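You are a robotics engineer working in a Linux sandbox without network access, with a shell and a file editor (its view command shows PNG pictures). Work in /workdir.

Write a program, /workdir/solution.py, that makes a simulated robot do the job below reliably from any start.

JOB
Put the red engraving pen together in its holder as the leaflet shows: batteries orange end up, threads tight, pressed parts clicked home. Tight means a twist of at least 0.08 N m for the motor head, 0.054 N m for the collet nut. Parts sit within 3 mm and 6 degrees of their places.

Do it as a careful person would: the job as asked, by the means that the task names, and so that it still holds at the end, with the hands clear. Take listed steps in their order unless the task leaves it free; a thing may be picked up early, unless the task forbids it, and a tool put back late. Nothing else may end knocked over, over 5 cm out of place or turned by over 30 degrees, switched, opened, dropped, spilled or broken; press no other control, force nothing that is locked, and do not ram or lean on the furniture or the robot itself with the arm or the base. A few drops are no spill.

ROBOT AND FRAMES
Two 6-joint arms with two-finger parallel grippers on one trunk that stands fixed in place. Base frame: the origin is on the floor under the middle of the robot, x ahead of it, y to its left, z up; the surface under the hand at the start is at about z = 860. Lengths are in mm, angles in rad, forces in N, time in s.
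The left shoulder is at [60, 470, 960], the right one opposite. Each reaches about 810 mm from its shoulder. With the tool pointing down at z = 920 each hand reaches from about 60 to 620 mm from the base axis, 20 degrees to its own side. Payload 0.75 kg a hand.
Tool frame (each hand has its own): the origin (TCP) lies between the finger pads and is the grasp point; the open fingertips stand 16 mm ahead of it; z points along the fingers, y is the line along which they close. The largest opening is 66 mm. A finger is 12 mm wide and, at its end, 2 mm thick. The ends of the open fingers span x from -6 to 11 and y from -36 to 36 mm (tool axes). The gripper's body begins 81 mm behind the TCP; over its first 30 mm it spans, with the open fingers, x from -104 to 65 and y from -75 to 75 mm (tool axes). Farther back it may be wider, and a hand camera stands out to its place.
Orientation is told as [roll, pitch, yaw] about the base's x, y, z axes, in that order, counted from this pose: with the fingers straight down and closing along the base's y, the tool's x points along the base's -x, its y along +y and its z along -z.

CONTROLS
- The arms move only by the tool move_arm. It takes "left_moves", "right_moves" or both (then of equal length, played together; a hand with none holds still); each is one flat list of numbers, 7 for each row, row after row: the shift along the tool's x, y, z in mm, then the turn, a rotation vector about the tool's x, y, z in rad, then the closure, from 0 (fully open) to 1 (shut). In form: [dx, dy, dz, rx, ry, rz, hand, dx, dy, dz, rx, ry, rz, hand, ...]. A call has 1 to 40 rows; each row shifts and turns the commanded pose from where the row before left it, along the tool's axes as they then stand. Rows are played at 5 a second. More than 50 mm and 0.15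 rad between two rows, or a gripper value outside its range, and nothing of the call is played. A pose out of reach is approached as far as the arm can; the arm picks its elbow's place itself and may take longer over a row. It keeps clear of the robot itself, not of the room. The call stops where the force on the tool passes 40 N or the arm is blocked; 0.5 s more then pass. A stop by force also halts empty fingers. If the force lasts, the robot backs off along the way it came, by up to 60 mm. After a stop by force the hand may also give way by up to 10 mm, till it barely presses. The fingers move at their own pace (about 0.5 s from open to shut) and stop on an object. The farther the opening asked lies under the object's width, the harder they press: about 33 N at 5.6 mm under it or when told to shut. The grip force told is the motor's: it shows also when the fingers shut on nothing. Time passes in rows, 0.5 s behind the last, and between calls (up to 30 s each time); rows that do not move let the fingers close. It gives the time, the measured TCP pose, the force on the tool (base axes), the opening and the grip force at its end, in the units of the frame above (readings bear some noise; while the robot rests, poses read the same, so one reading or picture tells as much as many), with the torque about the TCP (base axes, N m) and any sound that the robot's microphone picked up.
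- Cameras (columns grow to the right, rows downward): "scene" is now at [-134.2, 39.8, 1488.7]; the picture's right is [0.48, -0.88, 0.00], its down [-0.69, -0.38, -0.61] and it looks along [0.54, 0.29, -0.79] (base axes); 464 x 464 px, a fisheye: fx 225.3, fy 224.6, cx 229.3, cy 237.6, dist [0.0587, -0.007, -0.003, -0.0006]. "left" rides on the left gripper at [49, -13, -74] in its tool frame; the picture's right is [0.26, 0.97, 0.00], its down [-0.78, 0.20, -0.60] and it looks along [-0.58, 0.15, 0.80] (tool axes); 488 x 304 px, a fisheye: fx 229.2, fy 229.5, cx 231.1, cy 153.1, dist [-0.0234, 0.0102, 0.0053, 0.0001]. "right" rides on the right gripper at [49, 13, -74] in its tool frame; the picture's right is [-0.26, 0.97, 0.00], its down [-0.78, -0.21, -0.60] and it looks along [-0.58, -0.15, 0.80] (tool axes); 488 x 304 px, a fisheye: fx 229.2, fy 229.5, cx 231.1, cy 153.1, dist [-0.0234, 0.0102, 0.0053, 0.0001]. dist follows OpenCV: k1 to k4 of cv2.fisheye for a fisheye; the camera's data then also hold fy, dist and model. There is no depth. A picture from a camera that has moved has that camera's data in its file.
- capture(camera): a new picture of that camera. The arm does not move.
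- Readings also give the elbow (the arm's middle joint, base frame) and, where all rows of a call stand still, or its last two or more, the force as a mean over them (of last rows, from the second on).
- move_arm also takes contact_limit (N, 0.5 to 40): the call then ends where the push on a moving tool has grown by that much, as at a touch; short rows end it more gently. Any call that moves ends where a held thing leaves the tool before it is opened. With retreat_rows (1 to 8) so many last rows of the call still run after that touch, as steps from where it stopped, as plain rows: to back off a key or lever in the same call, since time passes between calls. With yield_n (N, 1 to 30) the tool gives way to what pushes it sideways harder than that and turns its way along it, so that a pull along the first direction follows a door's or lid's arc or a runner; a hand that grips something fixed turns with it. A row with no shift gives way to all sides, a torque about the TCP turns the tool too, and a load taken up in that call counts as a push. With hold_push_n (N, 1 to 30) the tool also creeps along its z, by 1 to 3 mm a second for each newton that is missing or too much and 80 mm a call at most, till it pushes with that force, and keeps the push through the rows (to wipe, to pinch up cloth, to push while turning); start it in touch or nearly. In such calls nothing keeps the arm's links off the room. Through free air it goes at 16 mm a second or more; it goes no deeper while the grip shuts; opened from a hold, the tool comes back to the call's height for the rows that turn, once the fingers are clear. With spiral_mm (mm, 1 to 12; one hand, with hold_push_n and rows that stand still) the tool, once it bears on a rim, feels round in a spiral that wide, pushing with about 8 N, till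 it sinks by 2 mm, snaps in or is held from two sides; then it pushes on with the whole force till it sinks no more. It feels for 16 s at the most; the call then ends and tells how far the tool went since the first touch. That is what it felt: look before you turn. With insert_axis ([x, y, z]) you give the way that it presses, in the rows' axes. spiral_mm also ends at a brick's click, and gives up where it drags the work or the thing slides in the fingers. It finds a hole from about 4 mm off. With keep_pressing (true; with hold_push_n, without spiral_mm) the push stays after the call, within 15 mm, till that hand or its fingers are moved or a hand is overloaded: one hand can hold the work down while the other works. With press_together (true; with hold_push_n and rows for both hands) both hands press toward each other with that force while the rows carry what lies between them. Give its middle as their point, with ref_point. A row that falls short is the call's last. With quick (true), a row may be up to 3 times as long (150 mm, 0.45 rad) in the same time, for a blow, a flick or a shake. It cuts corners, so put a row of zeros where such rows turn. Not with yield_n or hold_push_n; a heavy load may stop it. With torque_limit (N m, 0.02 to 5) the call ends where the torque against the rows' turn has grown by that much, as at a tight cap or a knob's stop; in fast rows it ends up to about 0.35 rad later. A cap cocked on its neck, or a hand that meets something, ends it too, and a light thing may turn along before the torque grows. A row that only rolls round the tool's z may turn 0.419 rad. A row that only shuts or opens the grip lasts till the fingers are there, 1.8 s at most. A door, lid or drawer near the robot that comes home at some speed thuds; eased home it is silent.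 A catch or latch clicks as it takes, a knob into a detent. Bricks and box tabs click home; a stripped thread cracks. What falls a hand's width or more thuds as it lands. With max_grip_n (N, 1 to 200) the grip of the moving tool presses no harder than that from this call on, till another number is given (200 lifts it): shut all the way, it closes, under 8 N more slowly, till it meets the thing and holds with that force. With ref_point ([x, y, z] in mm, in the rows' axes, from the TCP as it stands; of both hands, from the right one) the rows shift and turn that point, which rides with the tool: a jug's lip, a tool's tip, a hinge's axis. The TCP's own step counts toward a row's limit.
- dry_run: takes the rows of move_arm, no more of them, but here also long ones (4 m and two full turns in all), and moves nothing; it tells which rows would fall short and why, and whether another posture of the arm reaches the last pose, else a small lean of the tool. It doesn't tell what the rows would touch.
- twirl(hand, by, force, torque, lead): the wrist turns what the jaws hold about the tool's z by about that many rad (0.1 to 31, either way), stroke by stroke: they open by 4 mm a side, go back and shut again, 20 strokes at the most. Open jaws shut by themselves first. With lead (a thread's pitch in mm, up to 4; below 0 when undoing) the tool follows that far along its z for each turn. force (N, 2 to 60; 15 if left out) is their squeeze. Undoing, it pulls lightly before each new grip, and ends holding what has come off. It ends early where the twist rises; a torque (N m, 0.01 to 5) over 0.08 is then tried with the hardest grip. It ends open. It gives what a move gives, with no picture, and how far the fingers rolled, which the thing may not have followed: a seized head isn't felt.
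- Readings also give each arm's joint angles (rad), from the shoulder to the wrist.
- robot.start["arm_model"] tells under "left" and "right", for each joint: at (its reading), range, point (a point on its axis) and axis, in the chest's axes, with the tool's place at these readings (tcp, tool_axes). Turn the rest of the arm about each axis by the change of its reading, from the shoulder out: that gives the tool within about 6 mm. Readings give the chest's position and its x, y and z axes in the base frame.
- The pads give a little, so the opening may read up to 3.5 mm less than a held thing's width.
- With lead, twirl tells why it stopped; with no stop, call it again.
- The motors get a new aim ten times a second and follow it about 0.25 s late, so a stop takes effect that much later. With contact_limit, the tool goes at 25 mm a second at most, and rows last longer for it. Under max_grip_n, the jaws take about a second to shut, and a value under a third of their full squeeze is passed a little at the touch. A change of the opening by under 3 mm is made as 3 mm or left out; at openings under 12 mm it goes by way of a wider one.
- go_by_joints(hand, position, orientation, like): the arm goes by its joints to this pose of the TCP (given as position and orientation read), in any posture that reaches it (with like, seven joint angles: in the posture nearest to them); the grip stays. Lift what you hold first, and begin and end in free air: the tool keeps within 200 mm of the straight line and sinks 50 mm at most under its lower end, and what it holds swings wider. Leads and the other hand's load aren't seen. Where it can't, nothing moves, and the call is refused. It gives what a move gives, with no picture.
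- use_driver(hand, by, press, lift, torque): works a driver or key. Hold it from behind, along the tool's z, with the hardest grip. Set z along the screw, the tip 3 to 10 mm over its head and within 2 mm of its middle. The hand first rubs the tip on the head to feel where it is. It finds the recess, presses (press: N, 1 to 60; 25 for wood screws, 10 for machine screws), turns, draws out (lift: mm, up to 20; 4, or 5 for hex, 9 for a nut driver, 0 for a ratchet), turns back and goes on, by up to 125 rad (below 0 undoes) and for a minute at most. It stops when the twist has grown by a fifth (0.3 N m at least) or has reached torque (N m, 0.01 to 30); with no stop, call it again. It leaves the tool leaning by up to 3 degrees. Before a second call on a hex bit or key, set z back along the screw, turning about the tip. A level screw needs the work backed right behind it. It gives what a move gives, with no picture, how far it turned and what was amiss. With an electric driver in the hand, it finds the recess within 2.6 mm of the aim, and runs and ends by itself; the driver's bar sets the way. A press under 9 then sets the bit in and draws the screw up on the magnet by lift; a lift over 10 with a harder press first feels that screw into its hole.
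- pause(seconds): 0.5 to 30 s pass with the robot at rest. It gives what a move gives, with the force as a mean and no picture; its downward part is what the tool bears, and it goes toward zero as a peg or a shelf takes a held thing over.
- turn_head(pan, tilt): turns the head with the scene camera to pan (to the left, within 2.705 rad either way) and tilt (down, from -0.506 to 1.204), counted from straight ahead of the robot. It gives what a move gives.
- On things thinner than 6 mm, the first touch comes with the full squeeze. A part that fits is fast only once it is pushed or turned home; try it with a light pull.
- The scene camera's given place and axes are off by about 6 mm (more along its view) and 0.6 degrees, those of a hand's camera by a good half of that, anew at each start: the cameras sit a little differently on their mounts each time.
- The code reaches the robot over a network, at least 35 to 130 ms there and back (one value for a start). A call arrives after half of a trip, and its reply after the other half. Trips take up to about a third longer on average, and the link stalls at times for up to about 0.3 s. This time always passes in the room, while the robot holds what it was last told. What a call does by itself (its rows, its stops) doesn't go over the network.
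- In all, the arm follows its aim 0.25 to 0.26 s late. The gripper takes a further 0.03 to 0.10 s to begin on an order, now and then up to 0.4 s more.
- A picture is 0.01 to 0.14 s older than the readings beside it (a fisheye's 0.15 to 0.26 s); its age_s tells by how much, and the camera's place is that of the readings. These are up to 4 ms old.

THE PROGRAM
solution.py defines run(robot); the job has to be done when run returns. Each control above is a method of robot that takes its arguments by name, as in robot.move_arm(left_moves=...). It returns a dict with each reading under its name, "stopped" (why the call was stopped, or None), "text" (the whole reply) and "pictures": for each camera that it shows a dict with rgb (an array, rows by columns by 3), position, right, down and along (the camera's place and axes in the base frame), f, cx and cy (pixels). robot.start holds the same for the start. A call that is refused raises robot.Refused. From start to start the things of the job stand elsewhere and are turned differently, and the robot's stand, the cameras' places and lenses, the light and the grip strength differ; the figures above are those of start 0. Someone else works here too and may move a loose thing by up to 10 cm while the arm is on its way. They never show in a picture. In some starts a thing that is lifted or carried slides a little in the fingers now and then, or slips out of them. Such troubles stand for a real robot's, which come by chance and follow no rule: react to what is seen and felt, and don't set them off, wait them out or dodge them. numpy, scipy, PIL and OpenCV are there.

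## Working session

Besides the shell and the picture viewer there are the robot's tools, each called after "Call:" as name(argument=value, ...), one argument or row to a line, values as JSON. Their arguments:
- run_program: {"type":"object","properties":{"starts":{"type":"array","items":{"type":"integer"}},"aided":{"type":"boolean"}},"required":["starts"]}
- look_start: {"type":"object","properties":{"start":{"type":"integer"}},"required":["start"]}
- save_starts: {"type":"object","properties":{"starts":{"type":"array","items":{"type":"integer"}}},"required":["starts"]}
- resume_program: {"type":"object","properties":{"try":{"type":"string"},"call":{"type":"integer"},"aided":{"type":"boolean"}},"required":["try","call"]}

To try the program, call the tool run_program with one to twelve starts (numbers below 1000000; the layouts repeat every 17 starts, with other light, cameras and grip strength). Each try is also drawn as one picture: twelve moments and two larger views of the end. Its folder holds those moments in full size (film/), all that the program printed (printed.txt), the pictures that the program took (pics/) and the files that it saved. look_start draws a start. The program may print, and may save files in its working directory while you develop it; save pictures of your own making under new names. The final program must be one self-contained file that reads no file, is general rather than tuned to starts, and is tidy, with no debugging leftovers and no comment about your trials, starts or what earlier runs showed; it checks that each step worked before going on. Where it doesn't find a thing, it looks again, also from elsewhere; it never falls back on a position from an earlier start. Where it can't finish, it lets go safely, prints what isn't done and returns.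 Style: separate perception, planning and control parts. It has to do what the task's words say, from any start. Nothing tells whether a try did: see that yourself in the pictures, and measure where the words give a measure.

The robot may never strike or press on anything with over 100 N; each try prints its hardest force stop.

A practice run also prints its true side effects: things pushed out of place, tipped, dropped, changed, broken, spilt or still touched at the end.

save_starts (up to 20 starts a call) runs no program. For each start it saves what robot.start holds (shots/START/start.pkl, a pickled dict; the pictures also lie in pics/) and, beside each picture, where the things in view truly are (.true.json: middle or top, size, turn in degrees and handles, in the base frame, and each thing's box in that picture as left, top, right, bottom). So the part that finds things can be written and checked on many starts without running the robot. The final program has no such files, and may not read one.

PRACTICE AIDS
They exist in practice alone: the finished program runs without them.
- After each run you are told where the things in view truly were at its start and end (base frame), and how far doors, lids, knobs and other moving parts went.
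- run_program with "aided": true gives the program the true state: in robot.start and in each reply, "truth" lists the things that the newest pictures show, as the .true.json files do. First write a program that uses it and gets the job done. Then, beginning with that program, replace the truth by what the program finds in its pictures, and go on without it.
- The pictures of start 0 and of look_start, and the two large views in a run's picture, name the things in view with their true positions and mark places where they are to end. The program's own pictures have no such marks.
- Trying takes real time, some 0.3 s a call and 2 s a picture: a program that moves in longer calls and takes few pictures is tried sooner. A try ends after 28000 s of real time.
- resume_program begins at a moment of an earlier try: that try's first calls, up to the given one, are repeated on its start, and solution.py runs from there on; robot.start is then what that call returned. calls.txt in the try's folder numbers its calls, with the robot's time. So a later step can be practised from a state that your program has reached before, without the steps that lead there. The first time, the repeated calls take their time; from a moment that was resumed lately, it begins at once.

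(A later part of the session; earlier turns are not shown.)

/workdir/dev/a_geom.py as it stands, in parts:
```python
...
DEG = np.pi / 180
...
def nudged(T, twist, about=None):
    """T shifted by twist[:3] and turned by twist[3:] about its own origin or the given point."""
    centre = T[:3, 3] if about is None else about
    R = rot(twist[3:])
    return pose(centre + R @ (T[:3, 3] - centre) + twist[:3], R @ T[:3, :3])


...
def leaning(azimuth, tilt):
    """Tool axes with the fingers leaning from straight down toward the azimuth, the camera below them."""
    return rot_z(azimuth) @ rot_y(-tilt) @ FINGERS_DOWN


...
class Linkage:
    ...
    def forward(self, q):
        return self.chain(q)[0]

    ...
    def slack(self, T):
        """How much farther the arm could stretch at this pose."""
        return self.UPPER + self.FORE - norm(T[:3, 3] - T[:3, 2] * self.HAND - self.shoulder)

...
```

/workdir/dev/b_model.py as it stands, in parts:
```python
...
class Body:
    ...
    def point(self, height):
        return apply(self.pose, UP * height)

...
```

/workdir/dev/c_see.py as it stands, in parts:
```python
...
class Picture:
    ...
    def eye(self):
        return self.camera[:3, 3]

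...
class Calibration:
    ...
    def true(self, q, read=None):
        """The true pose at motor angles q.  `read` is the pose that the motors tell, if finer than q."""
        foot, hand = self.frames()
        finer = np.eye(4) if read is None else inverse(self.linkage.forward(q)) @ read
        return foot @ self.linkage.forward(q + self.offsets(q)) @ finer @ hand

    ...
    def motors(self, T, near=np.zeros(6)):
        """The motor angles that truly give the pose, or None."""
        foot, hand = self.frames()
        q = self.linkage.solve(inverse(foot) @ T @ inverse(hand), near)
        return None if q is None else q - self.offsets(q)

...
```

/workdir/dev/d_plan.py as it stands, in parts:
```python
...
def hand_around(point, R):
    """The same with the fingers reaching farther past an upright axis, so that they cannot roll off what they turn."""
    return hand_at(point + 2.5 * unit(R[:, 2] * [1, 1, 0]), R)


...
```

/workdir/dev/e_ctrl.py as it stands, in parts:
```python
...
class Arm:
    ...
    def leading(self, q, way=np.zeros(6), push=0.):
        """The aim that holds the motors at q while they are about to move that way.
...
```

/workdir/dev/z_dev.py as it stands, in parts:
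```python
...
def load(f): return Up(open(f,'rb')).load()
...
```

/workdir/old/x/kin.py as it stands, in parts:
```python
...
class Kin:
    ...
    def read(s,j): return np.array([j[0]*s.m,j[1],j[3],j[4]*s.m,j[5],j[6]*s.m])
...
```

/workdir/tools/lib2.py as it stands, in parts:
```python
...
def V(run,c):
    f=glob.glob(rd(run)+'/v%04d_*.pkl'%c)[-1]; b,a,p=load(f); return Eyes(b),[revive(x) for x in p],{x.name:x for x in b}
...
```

```bash
cd /workdir && cat dev/d_plan.py
```

```text
# ======================================================================================================
# Planning
# ======================================================================================================

GRIP_POINT = np.array([3., 0., 13.])
FULL_WIDTH, FULL_SQUEEZE = 66., 200.


class Step(NamedTuple):
    """One step of the leaflet.  The heights are those of the part's foot over the foot of its base."""
    part: str
    base: str
    fastening: str
    top: float          # height at which the part passes over everything
    mouths: list        # heights at which it must be true within the play
    rest: float         # height at which it comes to rest or is let go
    seat: float         # height at which it ends
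    play: float
    grip: float         # where it is held, over its foot
    opening: float
    width: float        # what the fingers read when they hold it
    squeeze: float = FULL_SQUEEZE


STEPS = [Step('barrel', 'holder', 'slide', 42, [42], 12, 12, .35, 55, 44, 20.6),
         Step('first battery', 'barrel', 'drop', 96, [96], 69, 4, .5, 36, 26, 9.1, 15),
         Step('second battery', 'barrel', 'drop', 96, [96], 69, 48, .5, 36, 26, 9.1, 15),
         Step('motor head', 'barrel', 'thread', 96, [96], 91.4, 86.4, .4, 32, 34, 17.5),
         Step('sleeve', 'motor head', 'slide', 66, [43], 16, 16, .4, 16, 40, 22, 1),
         Step('nose ring', 'motor head', 'snap', 66, [66], 45.6, 44, .35, 6.2, 40, 24.1),
         Step('burr', 'motor head', 'slide', 66, [66], 55.6, 55.6, .3, 27, 20, 1.),
         Step('collet nut', 'motor head', 'thread', 93.6, [93.6, 66], 55.6, 53.3, .4, 8, 28, 12.5),
         Step('cap', 'motor head', 'snap', 93.6, [93.6], 54.2, 52.7, .6, 28, 38, 18.5)]


def hand_at(point, R):
    """The tool pose with these axes that has the point between its fingertips."""
    return pose(point - R @ GRIP_POINT, R)


def hand_around(point, R):
    """The same with the fingers reaching farther past an upright axis, so that they cannot roll off what they turn."""
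    return hand_at(point + 2.5 * unit(R[:, 2] * [1, 1, 0]), R)


class Planner:
    """Finds postures and paths that are in reach and keep clear of the things and of the other arm."""
    LINK_RADIUS = 42.
    TRAVEL_MARGIN = 16.
    CLUTTER = 40.

    def __init__(self, bodies, obstacles):
        self.bodies, self.obstacles = bodies, obstacles

    @staticmethod
    def link_points(arm, q):
        shoulder, _, elbow, wrist = arm.calibration.joints(q)[:4]
        return np.vstack([np.linspace(shoulder, elbow, 8)[3:], np.linspace(elbow, wrist, 11)[1:]])

    def skin(self, arm, q, width):
        """Points over the arm and its load, the room that each needs, and how many lie on fingers and load."""
        T = arm.calibration.true(q)
        fine = [arm.gripper.fingers_skin(width)] + [apply(b.place, b.skin) for b in self.bodies if b.carrier is arm]
        fine, frame, links = apply(T, np.vstack(fine)), apply(T, arm.gripper.frame_skin), self.link_points(arm, q)
        room = np.repeat([0, 4, self.LINK_RADIUS], [len(fine), len(frame), len(links)])
        return np.vstack([fine, frame, links]), room, len(fine)

    def gap_to_things(self, arm, q, width, touching=()):
        """The least gap from the arm at q to the things.  Its fingers and load may meet those in `touching`."""
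        points, room, fine = self.skin(arm, q, width)
        gaps = [(points[:, 2] - room).min() - TABLE_Z]
        for body in self.bodies + self.obstacles:
            if body.carrier not in (arm, arm.partner):
                first = fine * (body in touching)
                gaps.append((body.distance(points[first:]) - room[first:]).min())
        return min(gaps)

    def gap_to_partner(self, arm, q, width, postures=()):
        """The least gap from the arm at q to the other arm, as that stands and in these postures."""
        (points, room, _), partner, gaps = self.skin(arm, q, width), arm.partner, []
        for posture in [partner.q, *postures]:
            T = partner.calibration.true(posture)
            solids = partner.gripper.solids(T, partner.width)
            solids += [(shape, T @ b.place) for b in self.bodies if b.carrier is partner for shape in b.shapes]
            links = norm(points[:, None] - self.link_points(partner, posture)).min(1) - self.LINK_RADIUS - 5
            gaps += [links] + [shape.distance(apply(inverse(frame), points)) - 12 for shape, frame in solids]
        return (np.min(gaps, 0) - room).min()

    def clearance(self, arm, q):
        return min(self.gap_to_things(arm, q, arm.width), self.gap_to_partner(arm, q, arm.width))

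    @staticmethod
    def posture(arm, T, near=np.zeros(6), slack=20.):
        """Motor angles for a pose that leave the arm some reach to spare, or None."""
        q = arm.calibration.motors(T, near)
        return None if q is None or arm.linkage.slack(arm.linkage.forward(q)) < slack else q

    @staticmethod
    def strain(arm, q):
        """How awkward a posture is for fine moves: stretched out, or with the wrist straight or twisted."""
        slack = arm.linkage.slack(arm.linkage.forward(q))
        return 12 / slack + 4 * max(0, .45 - abs(q[4])) + .25 * q[3] ** 2 + max(0, abs(q[5]) - 2.6) * 3

    def fine_postures(self, arm, poses):
        """Motor angles for poses that follow each other, all fit for fine moves, or None."""
        found = [np.zeros(6)]
        for T in poses:
            q = self.posture(arm, T, found[-1], 12)
            if q is None or abs(q[4]) < .3 or (len(found) > 1 and np.abs(q - found[-1]).max() > 1):
                return None
            found.append(q)
        return found[1:]

    def shaft(self, arm, T, height):
        """The cost of working straight up and down over a pose, and the postures at both ends, or None."""
        postures = self.fine_postures(arm, [T, shifted(T, UP * height)])
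        return postures and (max(self.strain(arm, q) for q in postures), postures)

    def leg_is_clear(self, arm, start, end, margin):
        reach = np.abs(end - start) @ [600, 550, 450, 180, 230, 110] + 1e-6
        done = 0.
        while done < 1:
            gap = self.clearance(arm, start + (end - start) * done)
            if gap < margin:
                return False
            done += max(gap - margin, 10) / reach
        return True

    def detours(self, arm, q):
        """Postures above this one and drawn back from it."""
        T = arm.calibration.true(q)
        back = unit((arm.linkage.shoulder - T[:3, 3]) * [1, 1, 0])
        shifts = [UP * rise + away for rise in (0, 40, 90, 160, 240)
                  for away in (0, 70 * back, 160 * back, np.array([-110, 0, 0]))]
        found = [self.posture(arm, shifted(T, shift), q) for shift in shifts[1:]]
        return [via for via in found if via is not None and self.clearance(arm, via) > self.TRAVEL_MARGIN]

    def route(self, arm, goal):
        """Postures to go through on the way to the goal, the goal last."""
        start, checked = arm.q, {}
        leaving, arriving = (min(self.TRAVEL_MARGIN, self.clearance(arm, q) - 2) for q in (start, goal))
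        if arriving < -3:
            raise Trouble(f'the {arm.side} arm has no room where it is to go')
        if self.leg_is_clear(arm, start, goal, max(min(leaving, arriving), 8)):
            return [goal]

        def clear(a, b):
            if (id(a), id(b)) not in checked:
                margin = min(leaving if a is start else self.TRAVEL_MARGIN, arriving if b is goal else self.TRAVEL_MARGIN)
                checked[id(a), id(b)] = self.leg_is_clear(arm, a, b, margin)
            return checked[id(a), id(b)]

        first, last = self.detours(arm, start), self.detours(arm, goal)
        paths = [[start, via, goal] for via in first + last] + [[start, a, b, goal] for a in first for b in last]
        paths.sort(key=lambda path: norm(np.diff(path, axis=0) * [1, 1, .8, .3, .4, .2]).sum() + .1 * len(path))
        for path in paths:
            if clear(*path[:2]) and clear(*path[-2:]) and clear(*path[1:3]):
                return path[1:]
        raise Trouble(f'the {arm.side} arm has no clear way')

    @staticmethod
    def cheapest(options, gap_of, wanted, least, complaint, kind=Trouble):
        """Of (cost, choice) pairs the best, where a gap that falls short of the wanted one costs too."""
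        best, lowest = None, np.inf
        for cost, choice in sorted(options, key=lambda option: option[0]):
            if cost >= lowest:
                break
            gap = gap_of(choice)
            cost += 2 * max(0, 1 - (gap - least) / (wanted - least)) ** 2
            if gap >= least and cost < lowest:
                best, lowest = choice, cost
        if best is None:
            raise kind(complaint)
        return best

    def viewpoint(self, arm, target, turn, tilt, distance, postures=()):
        """A posture from which the hand's camera sees the target, as nearly as asked as there is room.

        `turn` counts in degrees from the arm's own direction; `postures` are those that the other arm will take.
        """
        options, toward, partner = [], heading(target - arm.linkage.shoulder), arm.partner
        for aside, lean, away in itertools.product(range(-80, 81, 10), range(5, 66, 10), (135, 165, 190, 220, 260, 300)):
            R = leaning(toward + aside * DEG, lean * DEG)
            q = self.posture(arm, pose(target - R @ (arm.mount[:3, 3] + arm.mount[:3, 2] * away), R))
            if q is not None:
                cost = abs(aside - turn) / 50 + abs(lean - tilt) / 60 + 2 * abs(np.log(away / distance))
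                options.append((cost + .2 * self.strain(arm, q), q))

        def gap_of(q):
            T = arm.calibration.true(q)
            sight = np.linspace(target, apply(T, arm.mount[:3, 3]), 20)[2:]
            if min(body.distance(sight).min() for body in self.obstacles) < 12 or T[2, 3] < TABLE_Z + self.CLUTTER + 20:
                return -1
            gap = self.gap_to_things(arm, q, FULL_WIDTH)
            return min(gap, self.gap_to_partner(arm, q, FULL_WIDTH, postures)) if postures and gap > 12 else gap

        return self.cheapest(options, gap_of, 25, 12, f'the {arm.side} hand has nowhere to look from')

    def grips(self, arm, part, held):
        """The ways to take the part with the tool at `held` in its frame, or in a frame that it looks the same in.

        Gives for each the cost, that frame in the part's own, and the postures.
        """
        for frame in part.symmetries():
            T = part.pose @ frame @ held
            shaft = abs(T[2, 1]) < .3 and T[2, 2] < -.3 and self.shaft(arm, T, 50)
            if shaft:
                aside = (1 - T[:2, 2] @ unit(T[:2, 3] - arm.linkage.shoulder[:2]) / norm(T[:2, 2])) * norm(T[:2, 2])
                yield shaft[0] + 3 * abs(T[2, 1]) + .4 * aside, frame, shaft[1]

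    def seats(self, arm, base, part, step, held):
        """The ways to bring the part that is held so to its base: the cost, its turn there and the postures of each."""
        for turn in part.turns:
            T = base.pose @ pose(UP * step.rest, rot_z(turn)) @ held
            aside = abs(wrap(heading(T[:3, 2]) - heading(T[:3, 3] - arm.linkage.shoulder)))
            shaft = aside < 1.7 and self.shaft(arm, T, step.top - step.rest + 25)
            if shaft:
                yield shaft[0] + aside ** 2, turn, shaft[1]

    def grasp(self, arms, part, step, base, shunned):
        """The best arm for the part, the frame in which it is to be taken, and the tool's pose in that frame.

        With a base, the grip must also serve to put the part on it.  Grips like the shunned ones cost more.
        """
        options = []
        for arm, flip, tilt in itertools.product(arms, (0, np.pi), range(25, 96 if base else 156, 10)):
            held = hand_at(UP * step.grip, leaning(0, tilt * DEG) @ rot_z(flip))
            seats = sorted(self.seats(arm, base, part, step, held), key=lambda seat: seat[0]) if base else [(0, 0, [])]
            for (cost, _, placing), (more, frame, picking) in itertools.product(seats[:1], self.grips(arm, part, held)):
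                cost += more + abs(min(tilt, 180 - tilt) - 45) / 40 + flip / 3
                cost += sum(np.exp(-norm(rotvec((part.pose @ frame @ held)[:3, :3] @ R.T)) ** 2 / .3)
                            for who, R in shunned if who is arm)
                options.append((cost, (arm, frame, held, picking, placing)))

        def gap_of(choice):
            arm, *_, picking, placing = choice
            return min([self.gap_to_things(arm, q, step.opening, [part]) for q in picking]
                       + [self.gap_to_things(arm, q, step.opening, self.bodies) for q in placing])

        return self.cheapest(options, gap_of, 8, -.5, f'no hand can take the {part.name} where it is')[:3]

    def seating(self, arm, part, step, base):
        """The best turn of the held part on its base, and the arm's postures at the foot and the top of its way."""
        options = [(cost, choice) for cost, *choice in self.seats(arm, base, part, step, inverse(part.place))]
        return self.cheapest(options, lambda choice: self.gap_to_things(arm, choice[1][0], arm.width, self.bodies),
                             8, -.5, f'the {part.name} is held so that it cannot be put on', BadGrip)

    def resting_place(self, arm, part, board):
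        """Where on the board the held part is best put down, so that it can be taken well from there."""
        held, options = inverse(part.place), []
        spin = pose(R=rot_z(-heading(held[:3, 2])))
        for spot, (height, attitudes) in itertools.product(level_grid((0, 0, BOARD_TOP), 70, 160, 20), part.stances(True)):
            for attitude in attitudes:
                T = shifted(attitude, apply(board.pose, spot)) @ spin
                shaft = (T @ held)[2, 2] < -.3 and self.shaft(arm, T @ held, 50)
                if shaft:
                    facing = max(-T[:2, 2] @ unit(T[:2, 3] - a.linkage.shoulder[:2]) for a in (arm, arm.partner))
                    options.append((shaft[0] - max(2 * facing, 2.5 * T[2, 2]) + norm(spot[:2]) / 200, (T, shaft[1])))

        def gap_of(choice):
            T, postures = choice
            around = min(b.distance(apply(T, part.skin) + 12 * UP).min() for b in self.bodies if b is not part)
            return min([around - 10] + [self.gap_to_things(arm, q, arm.width + 16, [board]) for q in postures])

        return self.cheapest(options, gap_of, 15, 1, f'there is nowhere to put the {part.name} down')[0]

    def strokes(self, arms, part, step):
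        """The best arm to turn the part with, and its tool's axes at the beginning of a stroke and the sweep."""
        point, options = part.point(step.grip), []
        for arm, tilt, sweep, middle in itertools.product(arms, (35, 45, 55, 65), (100, 75), range(-60, 61, 10)):
            azimuths = heading(point - arm.linkage.shoulder) + (middle + np.linspace(.5, -.5, 9) * sweep) * DEG
            poses = [hand_around(point, leaning(azimuth, tilt * DEG)) for azimuth in azimuths]
            postures = self.fine_postures(arm, [shifted(poses[0], UP * 60)] + poses + [shifted(poses[-1], UP * 60)])
            if postures:
                cost = np.mean([self.strain(arm, q) for q in postures]) + abs(tilt - 45) / 40 + (100 - sweep) / 20
                options.append((cost, (arm, poses[0][:3, :3], sweep * DEG, postures)))

        def gap_of(choice):
            return min(self.gap_to_things(choice[0], q, step.opening, self.bodies) for q in choice[-1])

        return self.cheapest(options, gap_of, 20, 4, f'no hand can turn the {part.name}')[:3]

    def parking(self, arm):
        """A posture that leaves the work to the other arm."""
        options = []
        for waist, radius, height in itertools.product((15, 30, 45, 60, 75), (230, 300), (1080, 1140, 1200)):
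            azimuth = arm.linkage.mirror * waist * DEG
            point = arm.linkage.shoulder * [1, 1, 0] + rot_z(azimuth) @ [radius, 0, height]
            q = self.posture(arm, pose(point, leaning(azimuth, 15 * DEG)))
            if q is not None:
                options.append((abs(waist - 45) / 60 + (height - 1080) / 200 + (radius - 230) / 300, q))
        return self.cheapest(options, lambda q: self.gap_to_things(arm, q, FULL_WIDTH), 45, 15,
                             f'the {arm.side} arm has nowhere to wait')
```

```bash
cd /workdir && cat tools/vv.py tools/ty.py; ls runs/052_start60/*.pkl | tr '\n' ' ' | sed 's/runs.052_start60.//g'; python tools/ty.py 52_60 holder,motor 205 240
```

```text
"""vv.py RUN CALL[,CALL..] [half-size px] [scale] : crops about the named part, plain and with overlay"""
exec(open('/workdir/tools/lib2.py').read())
run=sys.argv[1]; d=glob.glob('/workdir/runs/%03d_%s'%(int(run.split('_')[0]),'start'+run.split('_')[1] if '_' in run else '*'))[0]
half=int(sys.argv[3]) if len(sys.argv)>3 else 60; sc=int(sys.argv[4]) if len(sys.argv)>4 else 3; ims=[]
for c in sys.argv[2].split(','):
    f=glob.glob(d+'/v%04d_*.pkl'%int(c))[-1]; b,a,P=load(f); E=Eyes(b); key=f.split('_')[-1][:-4]
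    if len(sys.argv)>5: key=sys.argv[5]
    part=[x for x in b if x.name.startswith(key)]
    for p in P:
        revive(p); o=overlay(E,p,sc)[::-1,::-1]; raw=cv2.resize(np.ascontiguousarray(p.rgb[:,:,::-1]),None,fx=sc,fy=sc,interpolation=cv2.INTER_CUBIC)
        u=p.project(part[0].middle) if part else p.centre
        for im in (raw,o):
            M=np.float32([[1,0,half*sc-u[0]*sc],[0,1,half*sc-u[1]*sc]]); ims.append(cv2.warpAffine(np.ascontiguousarray(im),M,(2*half*sc,2*half*sc))[::-1,::-1])
grid(ims,min(len(ims),4))
import sys,pickle,glob
run=sys.argv[1]; names=sys.argv[2].split(','); a,b=(int(x) for x in sys.argv[3:5]) if len(sys.argv)>3 else (0,9999)
d=glob.glob('/workdir/runs/%03d_%s'%(int(run.split('_')[0]),'start'+run.split('_')[1] if '_' in run else '*'))[0]
last=None
for n,name,kw,r in pickle.load(open(d+'/log.pkl','rb')):
    if a<=n<=b and name=='capture' and r.get('truth'):
        s=' '.join('%s %s y%s t%s z%s;'%(t['name'][:6],t['centre'][:2],t['yaw'],t['tilt'],t['foot_top_z'][0]) for t in r['truth'] if any(k in t['name'] for k in names))
        if s!=last: print(n,s.replace('.0',''))
        last=s
ck_0.pkl ck_1.pkl ck_2.pkl ck_3.pkl ck_4.pkl log.pkl v0003_glance.pkl v0005_glance.pkl v0007_glance.pkl v0009_glance.pkl v0011_glance.pkl v0014_glance.pkl v0016_glance.pkl v0019_glance.pkl v0022_glance.pkl v0024_glance.pkl v0026_glance.pkl v0028_glance.pkl v0030_glance.pkl v0033_glance.pkl v0038_barr.pkl v0045_barr.pkl v0051_barr.pkl v0055_barr.pkl v0080_barr.pkl v0087_firs.pkl v0095_firs.pkl v0102_firs.pkl v0106_firs.pkl v0129_firs.pkl v0135_seco.pkl v0140_seco.pkl v0146_seco.pkl v0150_seco.pkl v0175_seco.pkl v0181_moto.pkl v0186_moto.pkl v0194_moto.pkl v0198_moto.pkl v0217_moto.pkl v0226_moto.pkl v0232_moto.pkl v0238_moto.pkl v0244_moto.pkl v0250_moto.pkl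 v0256_moto.pkl v0262_moto.pkl v0268_moto.pkl v0274_moto.pkl v0280_moto.pkl v0286_moto.pkl v0292_moto.pkl v0298_moto.pkl v0304_moto.pkl v0310_moto.pkl v0319_moto.pkl v0325_slee.pkl v0333_slee.pkl v0342_glance.pkl v0344_glance.pkl v0347_glance.pkl v0349_glance.pkl v0352_glance.pkl v0354_glance.pkl v0356_glance.pkl v0359_glance.pkl v0361_glance.pkl v0363_glance.pkl v0366_glance.pkl v0368_glance.pkl v0370_glance.pkl v0372_glance.pkl v0375_glance.pkl v0377_glance.pkl v0380_glance.pkl v0382_glance.pkl v0384_glance.pkl v0387_glance.pkl v0390_glance.pkl v0392_glance.pkl 217 motor  [405, -60] y-58 t0 z972; assemb [405, -60] y-90 t0 z869;
226 motor  [398, -77] y-161 t3 z971; assemb [404, -74] y-103 t0 z869;
232 motor  [398, -78] y101 t4 z971; assemb [404, -75] y-104 t0 z869;
238 motor  [399, -77] y-3 t3 z970; assemb [404, -75] y-105 t0 z869;
```

```bash
cd /workdir && python tools/vv.py 52_60 217,226 110 2; python - <<'E'
import pickle,numpy as np
from scipy.spatial.transform import Rotation as Ro
np.set_printoptions(precision=2,suppress=True,linewidth=200)
L=pickle.load(open('runs/052_start60/log.pkl','rb'))
FD=np.diag([-1.,1,-1])
T=None
for n,name,kw,d in L:
    if name=='go_by_joints' and kw['hand']=='right':
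        T=np.eye(4); T[:3,3]=kw['position']; T[:3,:3]=Ro.from_euler('xyz',kw['orientation']).as_matrix()@FD
    if name=='move_arm' and 'right_moves' in kw:
        for r in np.reshape(kw['right_moves'],(-1,7)):
            D=np.eye(4); D[:3,3]=r[:3]; D[:3,:3]=Ro.from_rotvec(r[3:6]).as_matrix(); T=T@D
            if n==222: print('   ',T[:3,3],r[:6])
    if 213<=n<=230 and name!='capture':
        R=Ro.from_euler('xyz',d['right_orientation']).as_matrix()@FD
        print(n,name,'aim',T[:3,3],'read',d['right_position'],'drot',Ro.from_matrix(R@T[:3,:3].T).as_rotvec()*57.3,d['clock'])
E
```

```text
213 go_by_joints aim [ 404.35  -62.   1094.94] read [403.4, -63.0, 1085.5] drot [-1.23  0.7  -0.05] 313.9
214 move_arm aim [ 404.35  -62.   1094.94] read [403.6, -62.6, 1085.8] drot [-1.16  0.54 -0.04] 314.8
215 move_arm aim [ 405.52  -61.51 1063.86] read [404.3, -61.2, 1058.7] drot [-0.81  0.42  0.35] 316.7
216 pause aim [ 405.52  -61.51 1063.86] read [404.6, -60.9, 1056.2] drot [-0.7   0.47  0.1 ] 317.8
218 move_arm aim [ 404.01  -62.79 1024.91] read [403.4, -62.9, 1021.5] drot [-0.44  0.2   0.32] 320.5
219 move_arm aim [ 404.07  -62.52 1022.86] read [404.2, -63.0, 1019.8] drot [-0.52  0.    0.19] 322.9
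220 move_arm aim [ 403.95  -62.65 1019.86] read [402.9, -63.2, 1015.3] drot [-0.73  0.39  0.42] 323.9
221 move_arm aim [ 403.95  -62.65 1019.86] read [403.9, -63.1, 1015.2] drot [-0.61  0.36  0.04] 325.5
    [ 402.47  -63.61 1031.39] [-7.71  0.71 -8.73  0.02 -0.01 -0.01]
    [ 401.59  -63.56 1030.98] [0.19 0.92 0.28 0.07 0.01 0.08]
    [ 400.73  -63.57 1031.9 ] [-0.65  0.78 -0.75  0.08 -0.    0.08]
    [ 399.85  -63.07 1032.56] [-0.74  0.92 -0.27  0.08 -0.    0.08]
    [ 398.88  -61.84 1033.14] [-1.07  1.26  0.18  0.08 -0.    0.08]
    [ 397.54  -59.85 1033.76] [-1.38  2.01  0.44  0.07 -0.    0.08]
    [ 395.52  -57.5  1033.99] [-0.92  2.93  0.5   0.07 -0.    0.08]
    [ 393.25  -55.36 1033.35] [0.18 3.11 0.62 0.07 0.   0.08]
    [ 391.54  -53.48 1032.18] [0.72 2.55 0.9  0.07 0.01 0.08]
    [ 390.58  -51.66 1030.78] [0.75 2.02 1.26 0.08 0.01 0.08]
    [ 390.12  -50.07 1029.23] [0.81 1.57 1.42 0.08 0.01 0.08]
    [ 389.94  -48.88 1027.9 ] [0.73 1.12 1.19 0.08 0.   0.08]
    [ 389.98  -48.02 1026.98] [0.46 0.78 0.89 0.08 0.   0.08]
    [ 390.18  -47.35 1026.28] [0.28 0.58 0.75 0.08 0.   0.08]
    [ 389.04  -57.02 1026.56] [ 1.31 -9.41 -2.19  0.08  0.01  0.04]
    [ 387.9   -66.7  1026.84] [ 0.94 -9.6  -1.39  0.08  0.01  0.04]
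    [ 387.93  -63.85 1023.88] [ 2.12  2.93  1.95  0.09 -0.    0.08]
    [ 387.93  -63.85 1023.88] [0. 0. 0. 0. 0. 0.]
222 move_arm aim [ 387.93  -63.85 1023.88] read [386.1, -63.4, 1017.8] drot [ 0.6   0.26 -0.39] 329.6
223 move_arm aim [ 387.93  -63.85 1023.88] read [385.9, -64.8, 1017.1] drot [-0.74  0.49  0.1 ] 330.4
224 move_arm aim [ 387.43  -67.   1022.59] read [388.6, -70.0, 1015.3] drot [-0.9   0.39 -0.2 ] 334.8
225 pause aim [ 387.43  -67.   1022.59] read [388.7, -70.0, 1015.3] drot [-0.9   0.39 -0.2 ] 335.8
227 move_arm aim [ 387.43  -67.   1022.59] read [390.9, -70.5, 1016.5] drot [-0.6   0.29 -0.2 ] 338.1
228 move_arm aim [ 391.11  -44.02 1024.07] read [401.5, -56.0, 1018.7] drot [-1.95  0.3  -0.57] 342.3
229 move_arm aim [ 391.11  -44.02 1024.07] read [396.3, -50.8, 1016.7] drot [-1.27  0.4  -0.66] 343.3
230 move_arm aim [ 386.7   -67.25 1021.68] read [388.0, -70.8, 1014.2] drot [-1.03  0.17 -0.28] 347.4
```

View /workdir/tmp/a.png

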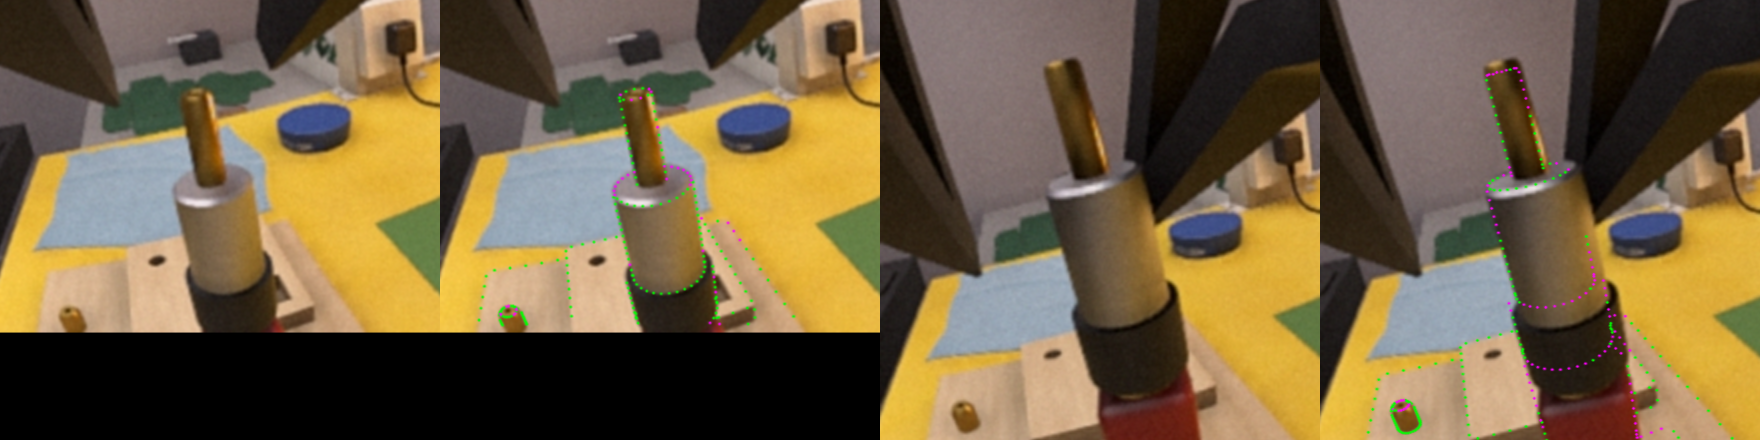

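```bash
cd /workdir && cat dev/a_geom.py
```

```text
"""Puts the red engraving pen together in its holder.

Perception fits edge models of the parts to the camera pictures and learns from them how far the arms'
readings are off.  Planning chooses hands, grips and paths that are in reach and clear.  Control moves
the soft arms in closed loop.  The job at the end strings the leaflet's steps together and checks each.
Lengths are in mm, angles in rad, and poses are 4 x 4 matrices in the base frame unless said otherwise.
"""
import contextlib
import copy
import itertools
from typing import NamedTuple

import cv2
import numpy as np
from scipy.spatial import ConvexHull
from scipy.spatial.transform import Rotation

# ======================================================================================================
# Geometry
# ======================================================================================================

DEG = np.pi / 180
UP = np.array([0., 0., 1.])
FINGERS_DOWN = np.diag([-1., 1., -1.])


class Trouble(Exception):
    """A step did not work out."""


class BadGrip(Trouble):
    """The part cannot be put on as it is held."""


class Lost(Trouble):
    """A thing is not to be found."""


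def norm(v):
    return np.linalg.norm(v, axis=-1)


def unit(v):
    return v / (norm(v)[..., None] + 1e-12)


def wrap(angle):
    return (angle + np.pi) % (2 * np.pi) - np.pi


def rot(vector):
    return cv2.Rodrigues(np.asarray(vector, float))[0]


def rot_x(a):
    return rot([a, 0, 0])


def rot_y(a):
    return rot([0, a, 0])


def rot_z(a):
    return rot([0, 0, a])


def rotvec(R):
    return Rotation.from_matrix(R).as_rotvec()


def swing(a, b):
    """The shortest rotation vector that takes direction a to direction b."""
    axis = np.cross(a, b)
    return unit(axis) * np.arctan2(norm(axis), a @ b)


def pose(p=(0, 0, 0), R=np.eye(3)):
    T = np.eye(4)
    T[:3, :3], T[:3, 3] = R, p
    return T


def inverse(T):
    return np.linalg.inv(T)


def apply(T, points):
    return np.asarray(points, float) @ T[:3, :3].T + T[:3, 3]


def shifted(T, by):
    return pose(T[:3, 3] + by, T[:3, :3])


def nudged(T, twist, about=None):
    """T shifted by twist[:3] and turned by twist[3:] about its own origin or the given point."""
    centre = T[:3, 3] if about is None else about
    R = rot(twist[3:])
    return pose(centre + R @ (T[:3, 3] - centre) + twist[:3], R @ T[:3, :3])


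def twist_between(A, B):
    return np.r_[B[:3, 3] - A[:3, 3], rotvec(B[:3, :3] @ A[:3, :3].T)]


def lever(offset):
    """Turns a twist about one point into the same twist about a point that lies this far from it."""
    M = np.eye(6)
    M[:3, 3:] = np.cross(offset, np.eye(3))
    return M


def both(R):
    """Applies a rotation to both halves of a twist."""
    return np.kron(np.eye(2), R)


def leaning(azimuth, tilt):
    """Tool axes with the fingers leaning from straight down toward the azimuth, the camera below them."""
    return rot_z(azimuth) @ rot_y(-tilt) @ FINGERS_DOWN


def heading(v):
    return np.arctan2(v[1], v[0])


class Linkage:
    """Kinematics of one arm.  Joints: waist, shoulder, elbow, forearm roll, wrist pitch, tool turn."""
    UPPER, CRANK, FORE, HAND = 305.85, 0.196, 300., 199.7
    FLANGE = np.array([[0., 0., 1.], [0., 1., 0.], [-1., 0., 0.]])
    LOW = np.array([-3.05, -1.81, 0.04, -3.05, -1.83, -3.05])
    HIGH = np.array([3.05, 1.22, 3.10, 3.05, 2.19, 3.05])

    def __init__(self, side, shoulder):
        self.shoulder = shoulder
        self.mirror = 1 if side == 'right' else -1
        self.signs = np.array([self.mirror, 1, 1, self.mirror, 1, self.mirror])

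    def from_reading(self, angles):
        return np.delete(angles, 2) * self.signs

    def to_reading(self, q):
        return np.insert(q * self.signs, 2, 0.)

    def chain(self, q):
        """The tool's pose, and a point on each joint's axis with that axis."""
        waist = rot_z(q[0])
        elbow = self.shoulder + waist @ rot_y(q[1] + self.CRANK)[:, 2] * self.UPPER
        fore = waist @ rot_y(q[1] + q[2] - np.pi / 2)
        wrist = elbow + fore[:, 0] * self.FORE
        rolled = fore @ rot_x(q[3])
        R = rolled @ rot_y(q[4]) @ rot_x(q[5]) @ self.FLANGE
        points = np.array([self.shoulder, self.shoulder, elbow, wrist, wrist, wrist])
        axes = np.array([UP, waist[:, 1], waist[:, 1], fore[:, 0], rolled[:, 1], R[:, 2]])
        return pose(wrist + R[:, 2] * self.HAND, R), points, axes

    def forward(self, q):
        return self.chain(q)[0]

    def jacobian(self, q):
        T, points, axes = self.chain(q)
        return np.vstack([np.cross(axes, T[:3, 3] - points).T, axes.T])

    def slack(self, T):
        """How much farther the arm could stretch at this pose."""
        return self.UPPER + self.FORE - norm(T[:3, 3] - T[:3, 2] * self.HAND - self.shoulder)

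    def solve(self, T, near=np.zeros(6)):
        """The joint angles for a pose, with the wrist as near to the given angles as can be, or None."""
        w = T[:3, 3] - T[:3, 2] * self.HAND - self.shoulder
        d = norm(w)
        if not 100 < d < self.UPPER + self.FORE:
            return None
        upper = np.arccos((self.UPPER ** 2 + d * d - self.FORE ** 2) / (2 * self.UPPER * d))
        fore = np.arccos((self.FORE ** 2 + d * d - self.UPPER ** 2) / (2 * self.FORE * d))
        slope = np.arccos(w[2] / d)
        arm = [heading(w), slope - upper - self.CRANK, upper + fore + self.CRANK]
        M = (rot_z(arm[0]) @ rot_y(slope + fore - np.pi / 2)).T @ T[:3, :3] @ self.FLANGE.T
        pitch = np.arccos(np.clip(M[0, 0], -1, 1))
        options = [np.array(arm + [np.arctan2(s * M[1, 0], -s * M[2, 0]), s * pitch,
                                   np.arctan2(s * M[0, 1], s * M[0, 2])]) for s in (1, -1)]
        options = [q for q in options if (q > self.LOW).all() and (q < self.HIGH).all()]
        return min(options, key=lambda q: abs(q[3] - near[3]), default=None)
```

```bash
cd /workdir && sed -n '/^class Calibration/,/^class [A-Z][a-z]*[^n]:/p' dev/c_see.py | head -110; cat tools/lib2.py
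```

```text
class Calibration:
    """A Kalman filter for how a hand's true pose differs from what its motors tell.

    The state holds the joints' offsets, the sag of three joints, a twist of the arm's foot about the
    middle of the work, and a small twist of the hand that takes up what is left and wanders as it moves.
    """
    PRIOR = np.r_[[.04] * 6, [.012] * 3, 13, 10, 3, .004, .004, .03, 1.5, 1.5, 1.5, .005, .005, .005]
    WANDER = spread(.9, .25)
    PIVOT = np.array([400., 0., TABLE_Z])

    def __init__(self, linkage):
        self.linkage, self.state, self.last_seen = linkage, np.zeros(len(self.PRIOR)), None
        self.cov = np.diag(self.PRIOR ** 2)

    def loads(self, q):
        T, points, axes = self.linkage.chain(q)
        return np.diag(-np.cross(axes, T[:3, 3] - 100 * T[:3, 2] - points)[:, 2] / 300)[:, [1, 2, 4]]

    def offsets(self, q):
        return self.state[:6] + self.loads(q) @ self.state[6:9]

    def frames(self):
        return nudged(np.eye(4), self.state[9:15], self.PIVOT), nudged(np.eye(4), self.state[15:])

    def true(self, q, read=None):
        """The true pose at motor angles q.  `read` is the pose that the motors tell, if finer than q."""
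        foot, hand = self.frames()
        finer = np.eye(4) if read is None else inverse(self.linkage.forward(q)) @ read
        return foot @ self.linkage.forward(q + self.offsets(q)) @ finer @ hand

    def joints(self, q):
        """Where the joints truly are."""
        return apply(self.frames()[0], self.linkage.chain(q + self.offsets(q))[1])

    def motors(self, T, near=np.zeros(6)):
        """The motor angles that truly give the pose, or None."""
        foot, hand = self.frames()
        q = self.linkage.solve(inverse(foot) @ T @ inverse(hand), near)
        return None if q is None else q - self.offsets(q)

    def jacobian(self, q):
        T, joints = self.true(q), self.linkage.jacobian(q + self.offsets(q))
        return np.hstack([joints, joints @ self.loads(q), lever(T[:3, 3] - self.PIVOT), both(T[:3, :3])])

    def doubt(self, q):
        """The covariance of the true pose, for a picture taken now."""
        moved = 1. if self.last_seen is None else min(1., .05 + 8 * np.abs(q - self.last_seen).max())
        self.cov[15:, 15:] += self.WANDER * moved
        self.last_seen = q
        J = self.jacobian(q)
        return J @ self.cov @ J.T

    def learn(self, q, correction, left):
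        """Takes in that a picture moved the pose at q by this twist and left this covariance."""
        J = self.jacobian(q)
        before = J @ self.cov @ J.T
        gain = self.cov @ J.T @ np.linalg.inv(before)
        self.state = self.state + gain @ correction
        self.cov = self.cov - gain @ (before - left) @ gain.T


class Outline:
import sys,pickle,json,glob,time,os
for f in ('a_geom','b_model','c_see','d_plan','e_ctrl','f_job','g_run','z_dev'):
    if os.path.exists(f'/workdir/dev/{f}.py'): exec(compile(open(f'/workdir/dev/{f}.py').read(),f,'exec'))
def grid(ims,cols,out='/workdir/tmp/a.png'):
    h=max(i.shape[0] for i in ims); w=max(i.shape[1] for i in ims); ims=[cv2.copyMakeBorder(i,0,h-i.shape[0],0,w-i.shape[1],0) for i in ims]
    while len(ims)%cols: ims.append(np.zeros_like(ims[0]))
    cv2.imwrite(out,np.vstack([np.hstack(ims[i:i+cols]) for i in range(0,len(ims),cols)]))
def rundir(n): return glob.glob('/workdir/runs/%03d_*'%int(n))[0]
def view(run,call):
    f=glob.glob(rundir(run)+'/v%04d_*.pkl'%int(call))[-1]; b,a,p=load(f); return Eyes(b),[revive(x) for x in p],f.split('/')[-1][:-4]
COL=[(200,0,0),(0,0,220),(0,150,0),(0,140,255),(160,0,160),(120,120,0),(0,0,0)]
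def plot(curves,title='',w=310,h=300):
    im=np.full((h,w,3),255,'u1'); X=np.concatenate([c[0] for c in curves]); Y=np.concatenate([c[1] for c in curves])
    x0,x1,y0,y1=X.min(),X.max()+1e-9,Y.min(),Y.max()+1e-9
    fx=lambda x:(30+(x-x0)/(x1-x0)*(w-38)); fy=lambda y:(h-18-(y-y0)/(y1-y0)*(h-36))
    for lo,hi,ax in ((x0,x1,0),(y0,y1,1)):
        st=10**np.floor(np.log10((hi-lo)/2.5)); st*=1 if (hi-lo)/st<8 else 2 if (hi-lo)/st<16 else 5
        for v in np.arange(np.ceil(lo/st),hi/st)*st:
            if ax==0: cv2.line(im,(int(fx(v)),15),(int(fx(v)),h-15),(220,)*3); cv2.putText(im,'%g'%round(v,4),(int(fx(v))-8,h-3),0,.35,(0,0,0))
            else: cv2.line(im,(28,int(fy(v))),(w,int(fy(v))),(220,)*3); cv2.putText(im,'%g'%round(v,4),(0,int(fy(v))+3),0,.35,(0,0,0))
    for (x,y),c in zip(curves,COL):
        P=np.c_[fx(np.array(x)),fy(np.array(y))].round().astype(int); cv2.polylines(im,[P],False,c,1,cv2.LINE_AA)
        for p in P: cv2.circle(im,tuple(p.tolist()),2,c,-1)
    cv2.putText(im,title,(35,11),0,.4,(0,0,0)); return im
def rd(run): run=str(run); return glob.glob('/workdir/runs/%03d_%s'%(int(run.split('_')[0]),'start'+run.split('_')[1] if '_' in run else '*'))[0]
def V(run,c):
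    f=glob.glob(rd(run)+'/v%04d_*.pkl'%c)[-1]; b,a,p=load(f); return Eyes(b),[revive(x) for x in p],{x.name:x for x in b}
def LOG(run): return {n:(name,kw,r) for n,name,kw,r in pickle.load(open(rd(run)+'/log.pkl','rb'))}
```

```bash
cd /workdir && OMP_NUM_THREADS=1 python - <<'E'
exec(open('tools/lib2.py').read())
np.set_printoptions(precision=3)
E,P,B=V('52_60',217); arm=P[0].arm; part=B['motor head']
print(arm.calibration.state)
c=part.point(32); T=hand_around(c,leaning(89*DEG,45*DEG))
for a in np.linspace(0,-100,16):
    Ti=nudged(T,np.r_[0,0,0,0,0,a*DEG],c); q=arm.calibration.motors(Ti,arm.q)
    print(int(a),q,'slack %.0f'%arm.linkage.slack(arm.linkage.forward(q)),arm.linkage.forward(q)[:3,3],(arm.calibration.true(q)-Ti)[:3,3],arm.leading(q)[:3,3])
E
```

```text
[-0.033 -0.007  0.01   0.017  0.044  0.013  0.003 -0.01   0.002 12.017  5.786  0.351 -0.003  0.003 -0.028 -0.132  1.032  2.024  0.    -0.     0.004]
0 [ 0.663  0.286  1.538  0.764  0.915 -1.315] slack 131 [ 403.782  -62.696 1014.759] [0.015 0.013 0.019] [ 404.388  -62.336 1027.511]
-6 [ 0.688  0.243  1.601  0.734  0.805 -1.207] slack 143 [ 402.939  -63.036 1015.497] [0.014 0.013 0.018] [ 403.649  -62.62  1028.361]
-13 [ 0.719  0.207  1.654  0.681  0.699 -1.074] slack 154 [ 401.982  -63.094 1016.393] [0.012 0.013 0.017] [ 402.781  -62.624 1029.398]
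-20 [ 0.754  0.177  1.696  0.596  0.601 -0.906] slack 163 [ 400.864  -62.78  1017.456] [0.011 0.013 0.015] [ 401.73   -62.252 1030.628]
-26 [ 0.794  0.154  1.728  0.464  0.516 -0.69 ] slack 169 [ 399.492  -61.984 1018.649] [0.011 0.012 0.014] [ 400.386  -61.381 1032.005]
-33 [ 0.836  0.139  1.748  0.276  0.453 -0.416] slack 173 [ 397.741  -60.629 1019.808] [0.011 0.012 0.014] [ 398.596  -59.917 1033.336]
-40 [ 0.88   0.132  1.757  0.039  0.424 -0.092] slack 175 [ 395.585  -58.82  1020.602] [0.011 0.012 0.014] [ 396.316  -57.974 1034.222]
-46 [ 0.925  0.134  1.754 -0.21   0.435  0.243] slack 175 [ 393.328  -56.925 1020.753] [0.012 0.013 0.015] [ 393.888  -55.975 1034.329]
-53 [ 0.968  0.145  1.74  -0.423  0.484  0.542] slack 172 [ 391.455  -55.286 1020.377] [0.012 0.014 0.017] [ 391.872  -54.308 1033.8  ]
-60 [ 1.01   0.164  1.714 -0.579  0.56   0.784] slack 166 [ 390.206  -53.954 1019.817] [0.013 0.016 0.018] [ 390.533  -53.017 1033.051]
-66 [ 1.047  0.19   1.678 -0.684  0.654  0.973] slack 159 [ 389.528  -52.831 1019.294] [0.013 0.018 0.02 ] [ 389.801  -51.976 1032.351]
-73 [ 1.08   0.223  1.63  -0.75   0.757  1.121] slack 149 [ 389.283  -51.835 1018.875] [0.014 0.019 0.021] [ 389.517  -51.085 1031.777]
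-80 [ 1.108  0.263  1.573 -0.789  0.865  1.239] slack 138 [ 389.354  -50.928 1018.553] [0.014 0.021 0.022] [ 389.553  -50.297 1031.326]
-86 [ 1.131  0.308  1.505 -0.809  0.976  1.337] slack 125 [ 389.658  -50.1   1018.301] [0.013 0.022 0.023] [ 389.82   -49.599 1030.974]
-93 [ 1.149  0.359  1.427 -0.818  1.088  1.419] slack 111 [ 390.139  -49.356 1018.095] [0.013 0.022 0.023] [ 390.26   -48.994 1030.698]
-100 [ 1.162  0.414  1.339 -0.819  1.201  1.489] slack 96 [ 390.758  -48.704 1017.917] [0.012 0.022 0.022] [ 390.832  -48.487 1030.479]
```

```bash
cd /workdir && python - <<'E'
import pickle,numpy as np
np.set_printoptions(precision=2,suppress=True,linewidth=200)
L=pickle.load(open('runs/052_start60/log.pkl','rb'))
for n,name,kw,d in L:
    if 326<=n<=342 and name!='capture':
        print(n,name,{k:(len(v)//7 if 'moves' in k else v) for k,v in kw.items() if k not in('position','orientation','like')},d['right_position'],d['right_orientation'],d['right_grip_width'],d['right_grip_force'],d['clock'],d.get('heard'))
E
python tools/ty.py 52_60 sleeve 300 392; python tools/vv.py 52_60 325,333 80 2; ls runs/052_start60/film
```

```text
326 move_arm {'right_moves': 6} [352.2, -245.4, 888.7] [-0.061, 0.239, 1.63] 39.8 0.0 540.8 None
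327 move_arm {'right_moves': 9} [351.4, -246.6, 888.1] [-0.061, 0.242, 1.63] 39.8 0.0 543.2 None
328 move_arm {'right_moves': 2} [351.6, -246.1, 885.4] [-0.061, 0.242, 1.63] 39.8 0.1 544.2 None
329 move_arm {'right_moves': 2} [351.3, -246.3, 884.1] [-0.061, 0.241, 1.63] 39.8 0.0 545.1 None
330 move_arm {'right_moves': 1, 'max_grip_n': 1} [350.6, -248.0, 882.0] [-0.06, 0.246, 1.625] 21.6 1.3 547.3 None
331 move_arm {'right_moves': 1, 'max_grip_n': 1} [350.6, -247.9, 881.9] [-0.06, 0.246, 1.625] 21.6 1.3 548.0 None
332 pause {'seconds': 0.5} [350.7, -247.9, 881.9] [-0.06, 0.246, 1.623] 21.6 1.8 549.1 None
334 move_arm {'right_moves': 11} [349.9, -248.0, 931.0] [-0.058, 0.246, 1.623] 21.6 1.9 552.3 None
335 go_by_joints {'hand': 'right'} [319.9, -43.2, 1020.7] [-0.346, -0.792, 1.766] 10.6 0.1 555.0 None
336 move_arm {'right_moves': 1} [319.9, -43.7, 1020.3] [-0.342, -0.787, 1.763] 0.0 10.1 555.8 None
337 move_arm {'right_moves': 1, 'max_grip_n': 200.0} [320.4, -43.8, 1020.9] [-0.34, -0.789, 1.767] 40.0 0.0 556.9 thud
338 move_arm {'right_moves': 1, 'max_grip_n': 200.0} [320.8, -43.7, 1021.1] [-0.342, -0.79, 1.765] 66.1 0.0 557.9 None
339 go_by_joints {'hand': 'right'} [286.4, -100.7, 1110.3] [-0.337, -0.796, 1.77] 66.1 0.0 559.6 None
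340 go_by_joints {'hand': 'right'} [218.4, -308.7, 1083.4] [-0.029, -0.323, 0.85] 66.1 0.0 561.0 None
341 go_by_joints {'hand': 'left'} [218.4, -309.4, 1082.6] [-0.032, -0.321, 0.848] 66.1 0.0 563.1 None
304 rubber [355, -260] y2 t90 z857;
333 rubber [353, -261] y1 t90 z857;
342 rubber [188, 112] y113 t180 z46;
00_0s.png
01_25s.png
02_77s.png
03_104s.png
04_132s.png
05_168s.png
06_221s.png
07_274s.png
08_338s.png
09_425s.png
10_563s.png
11_682s.png
```

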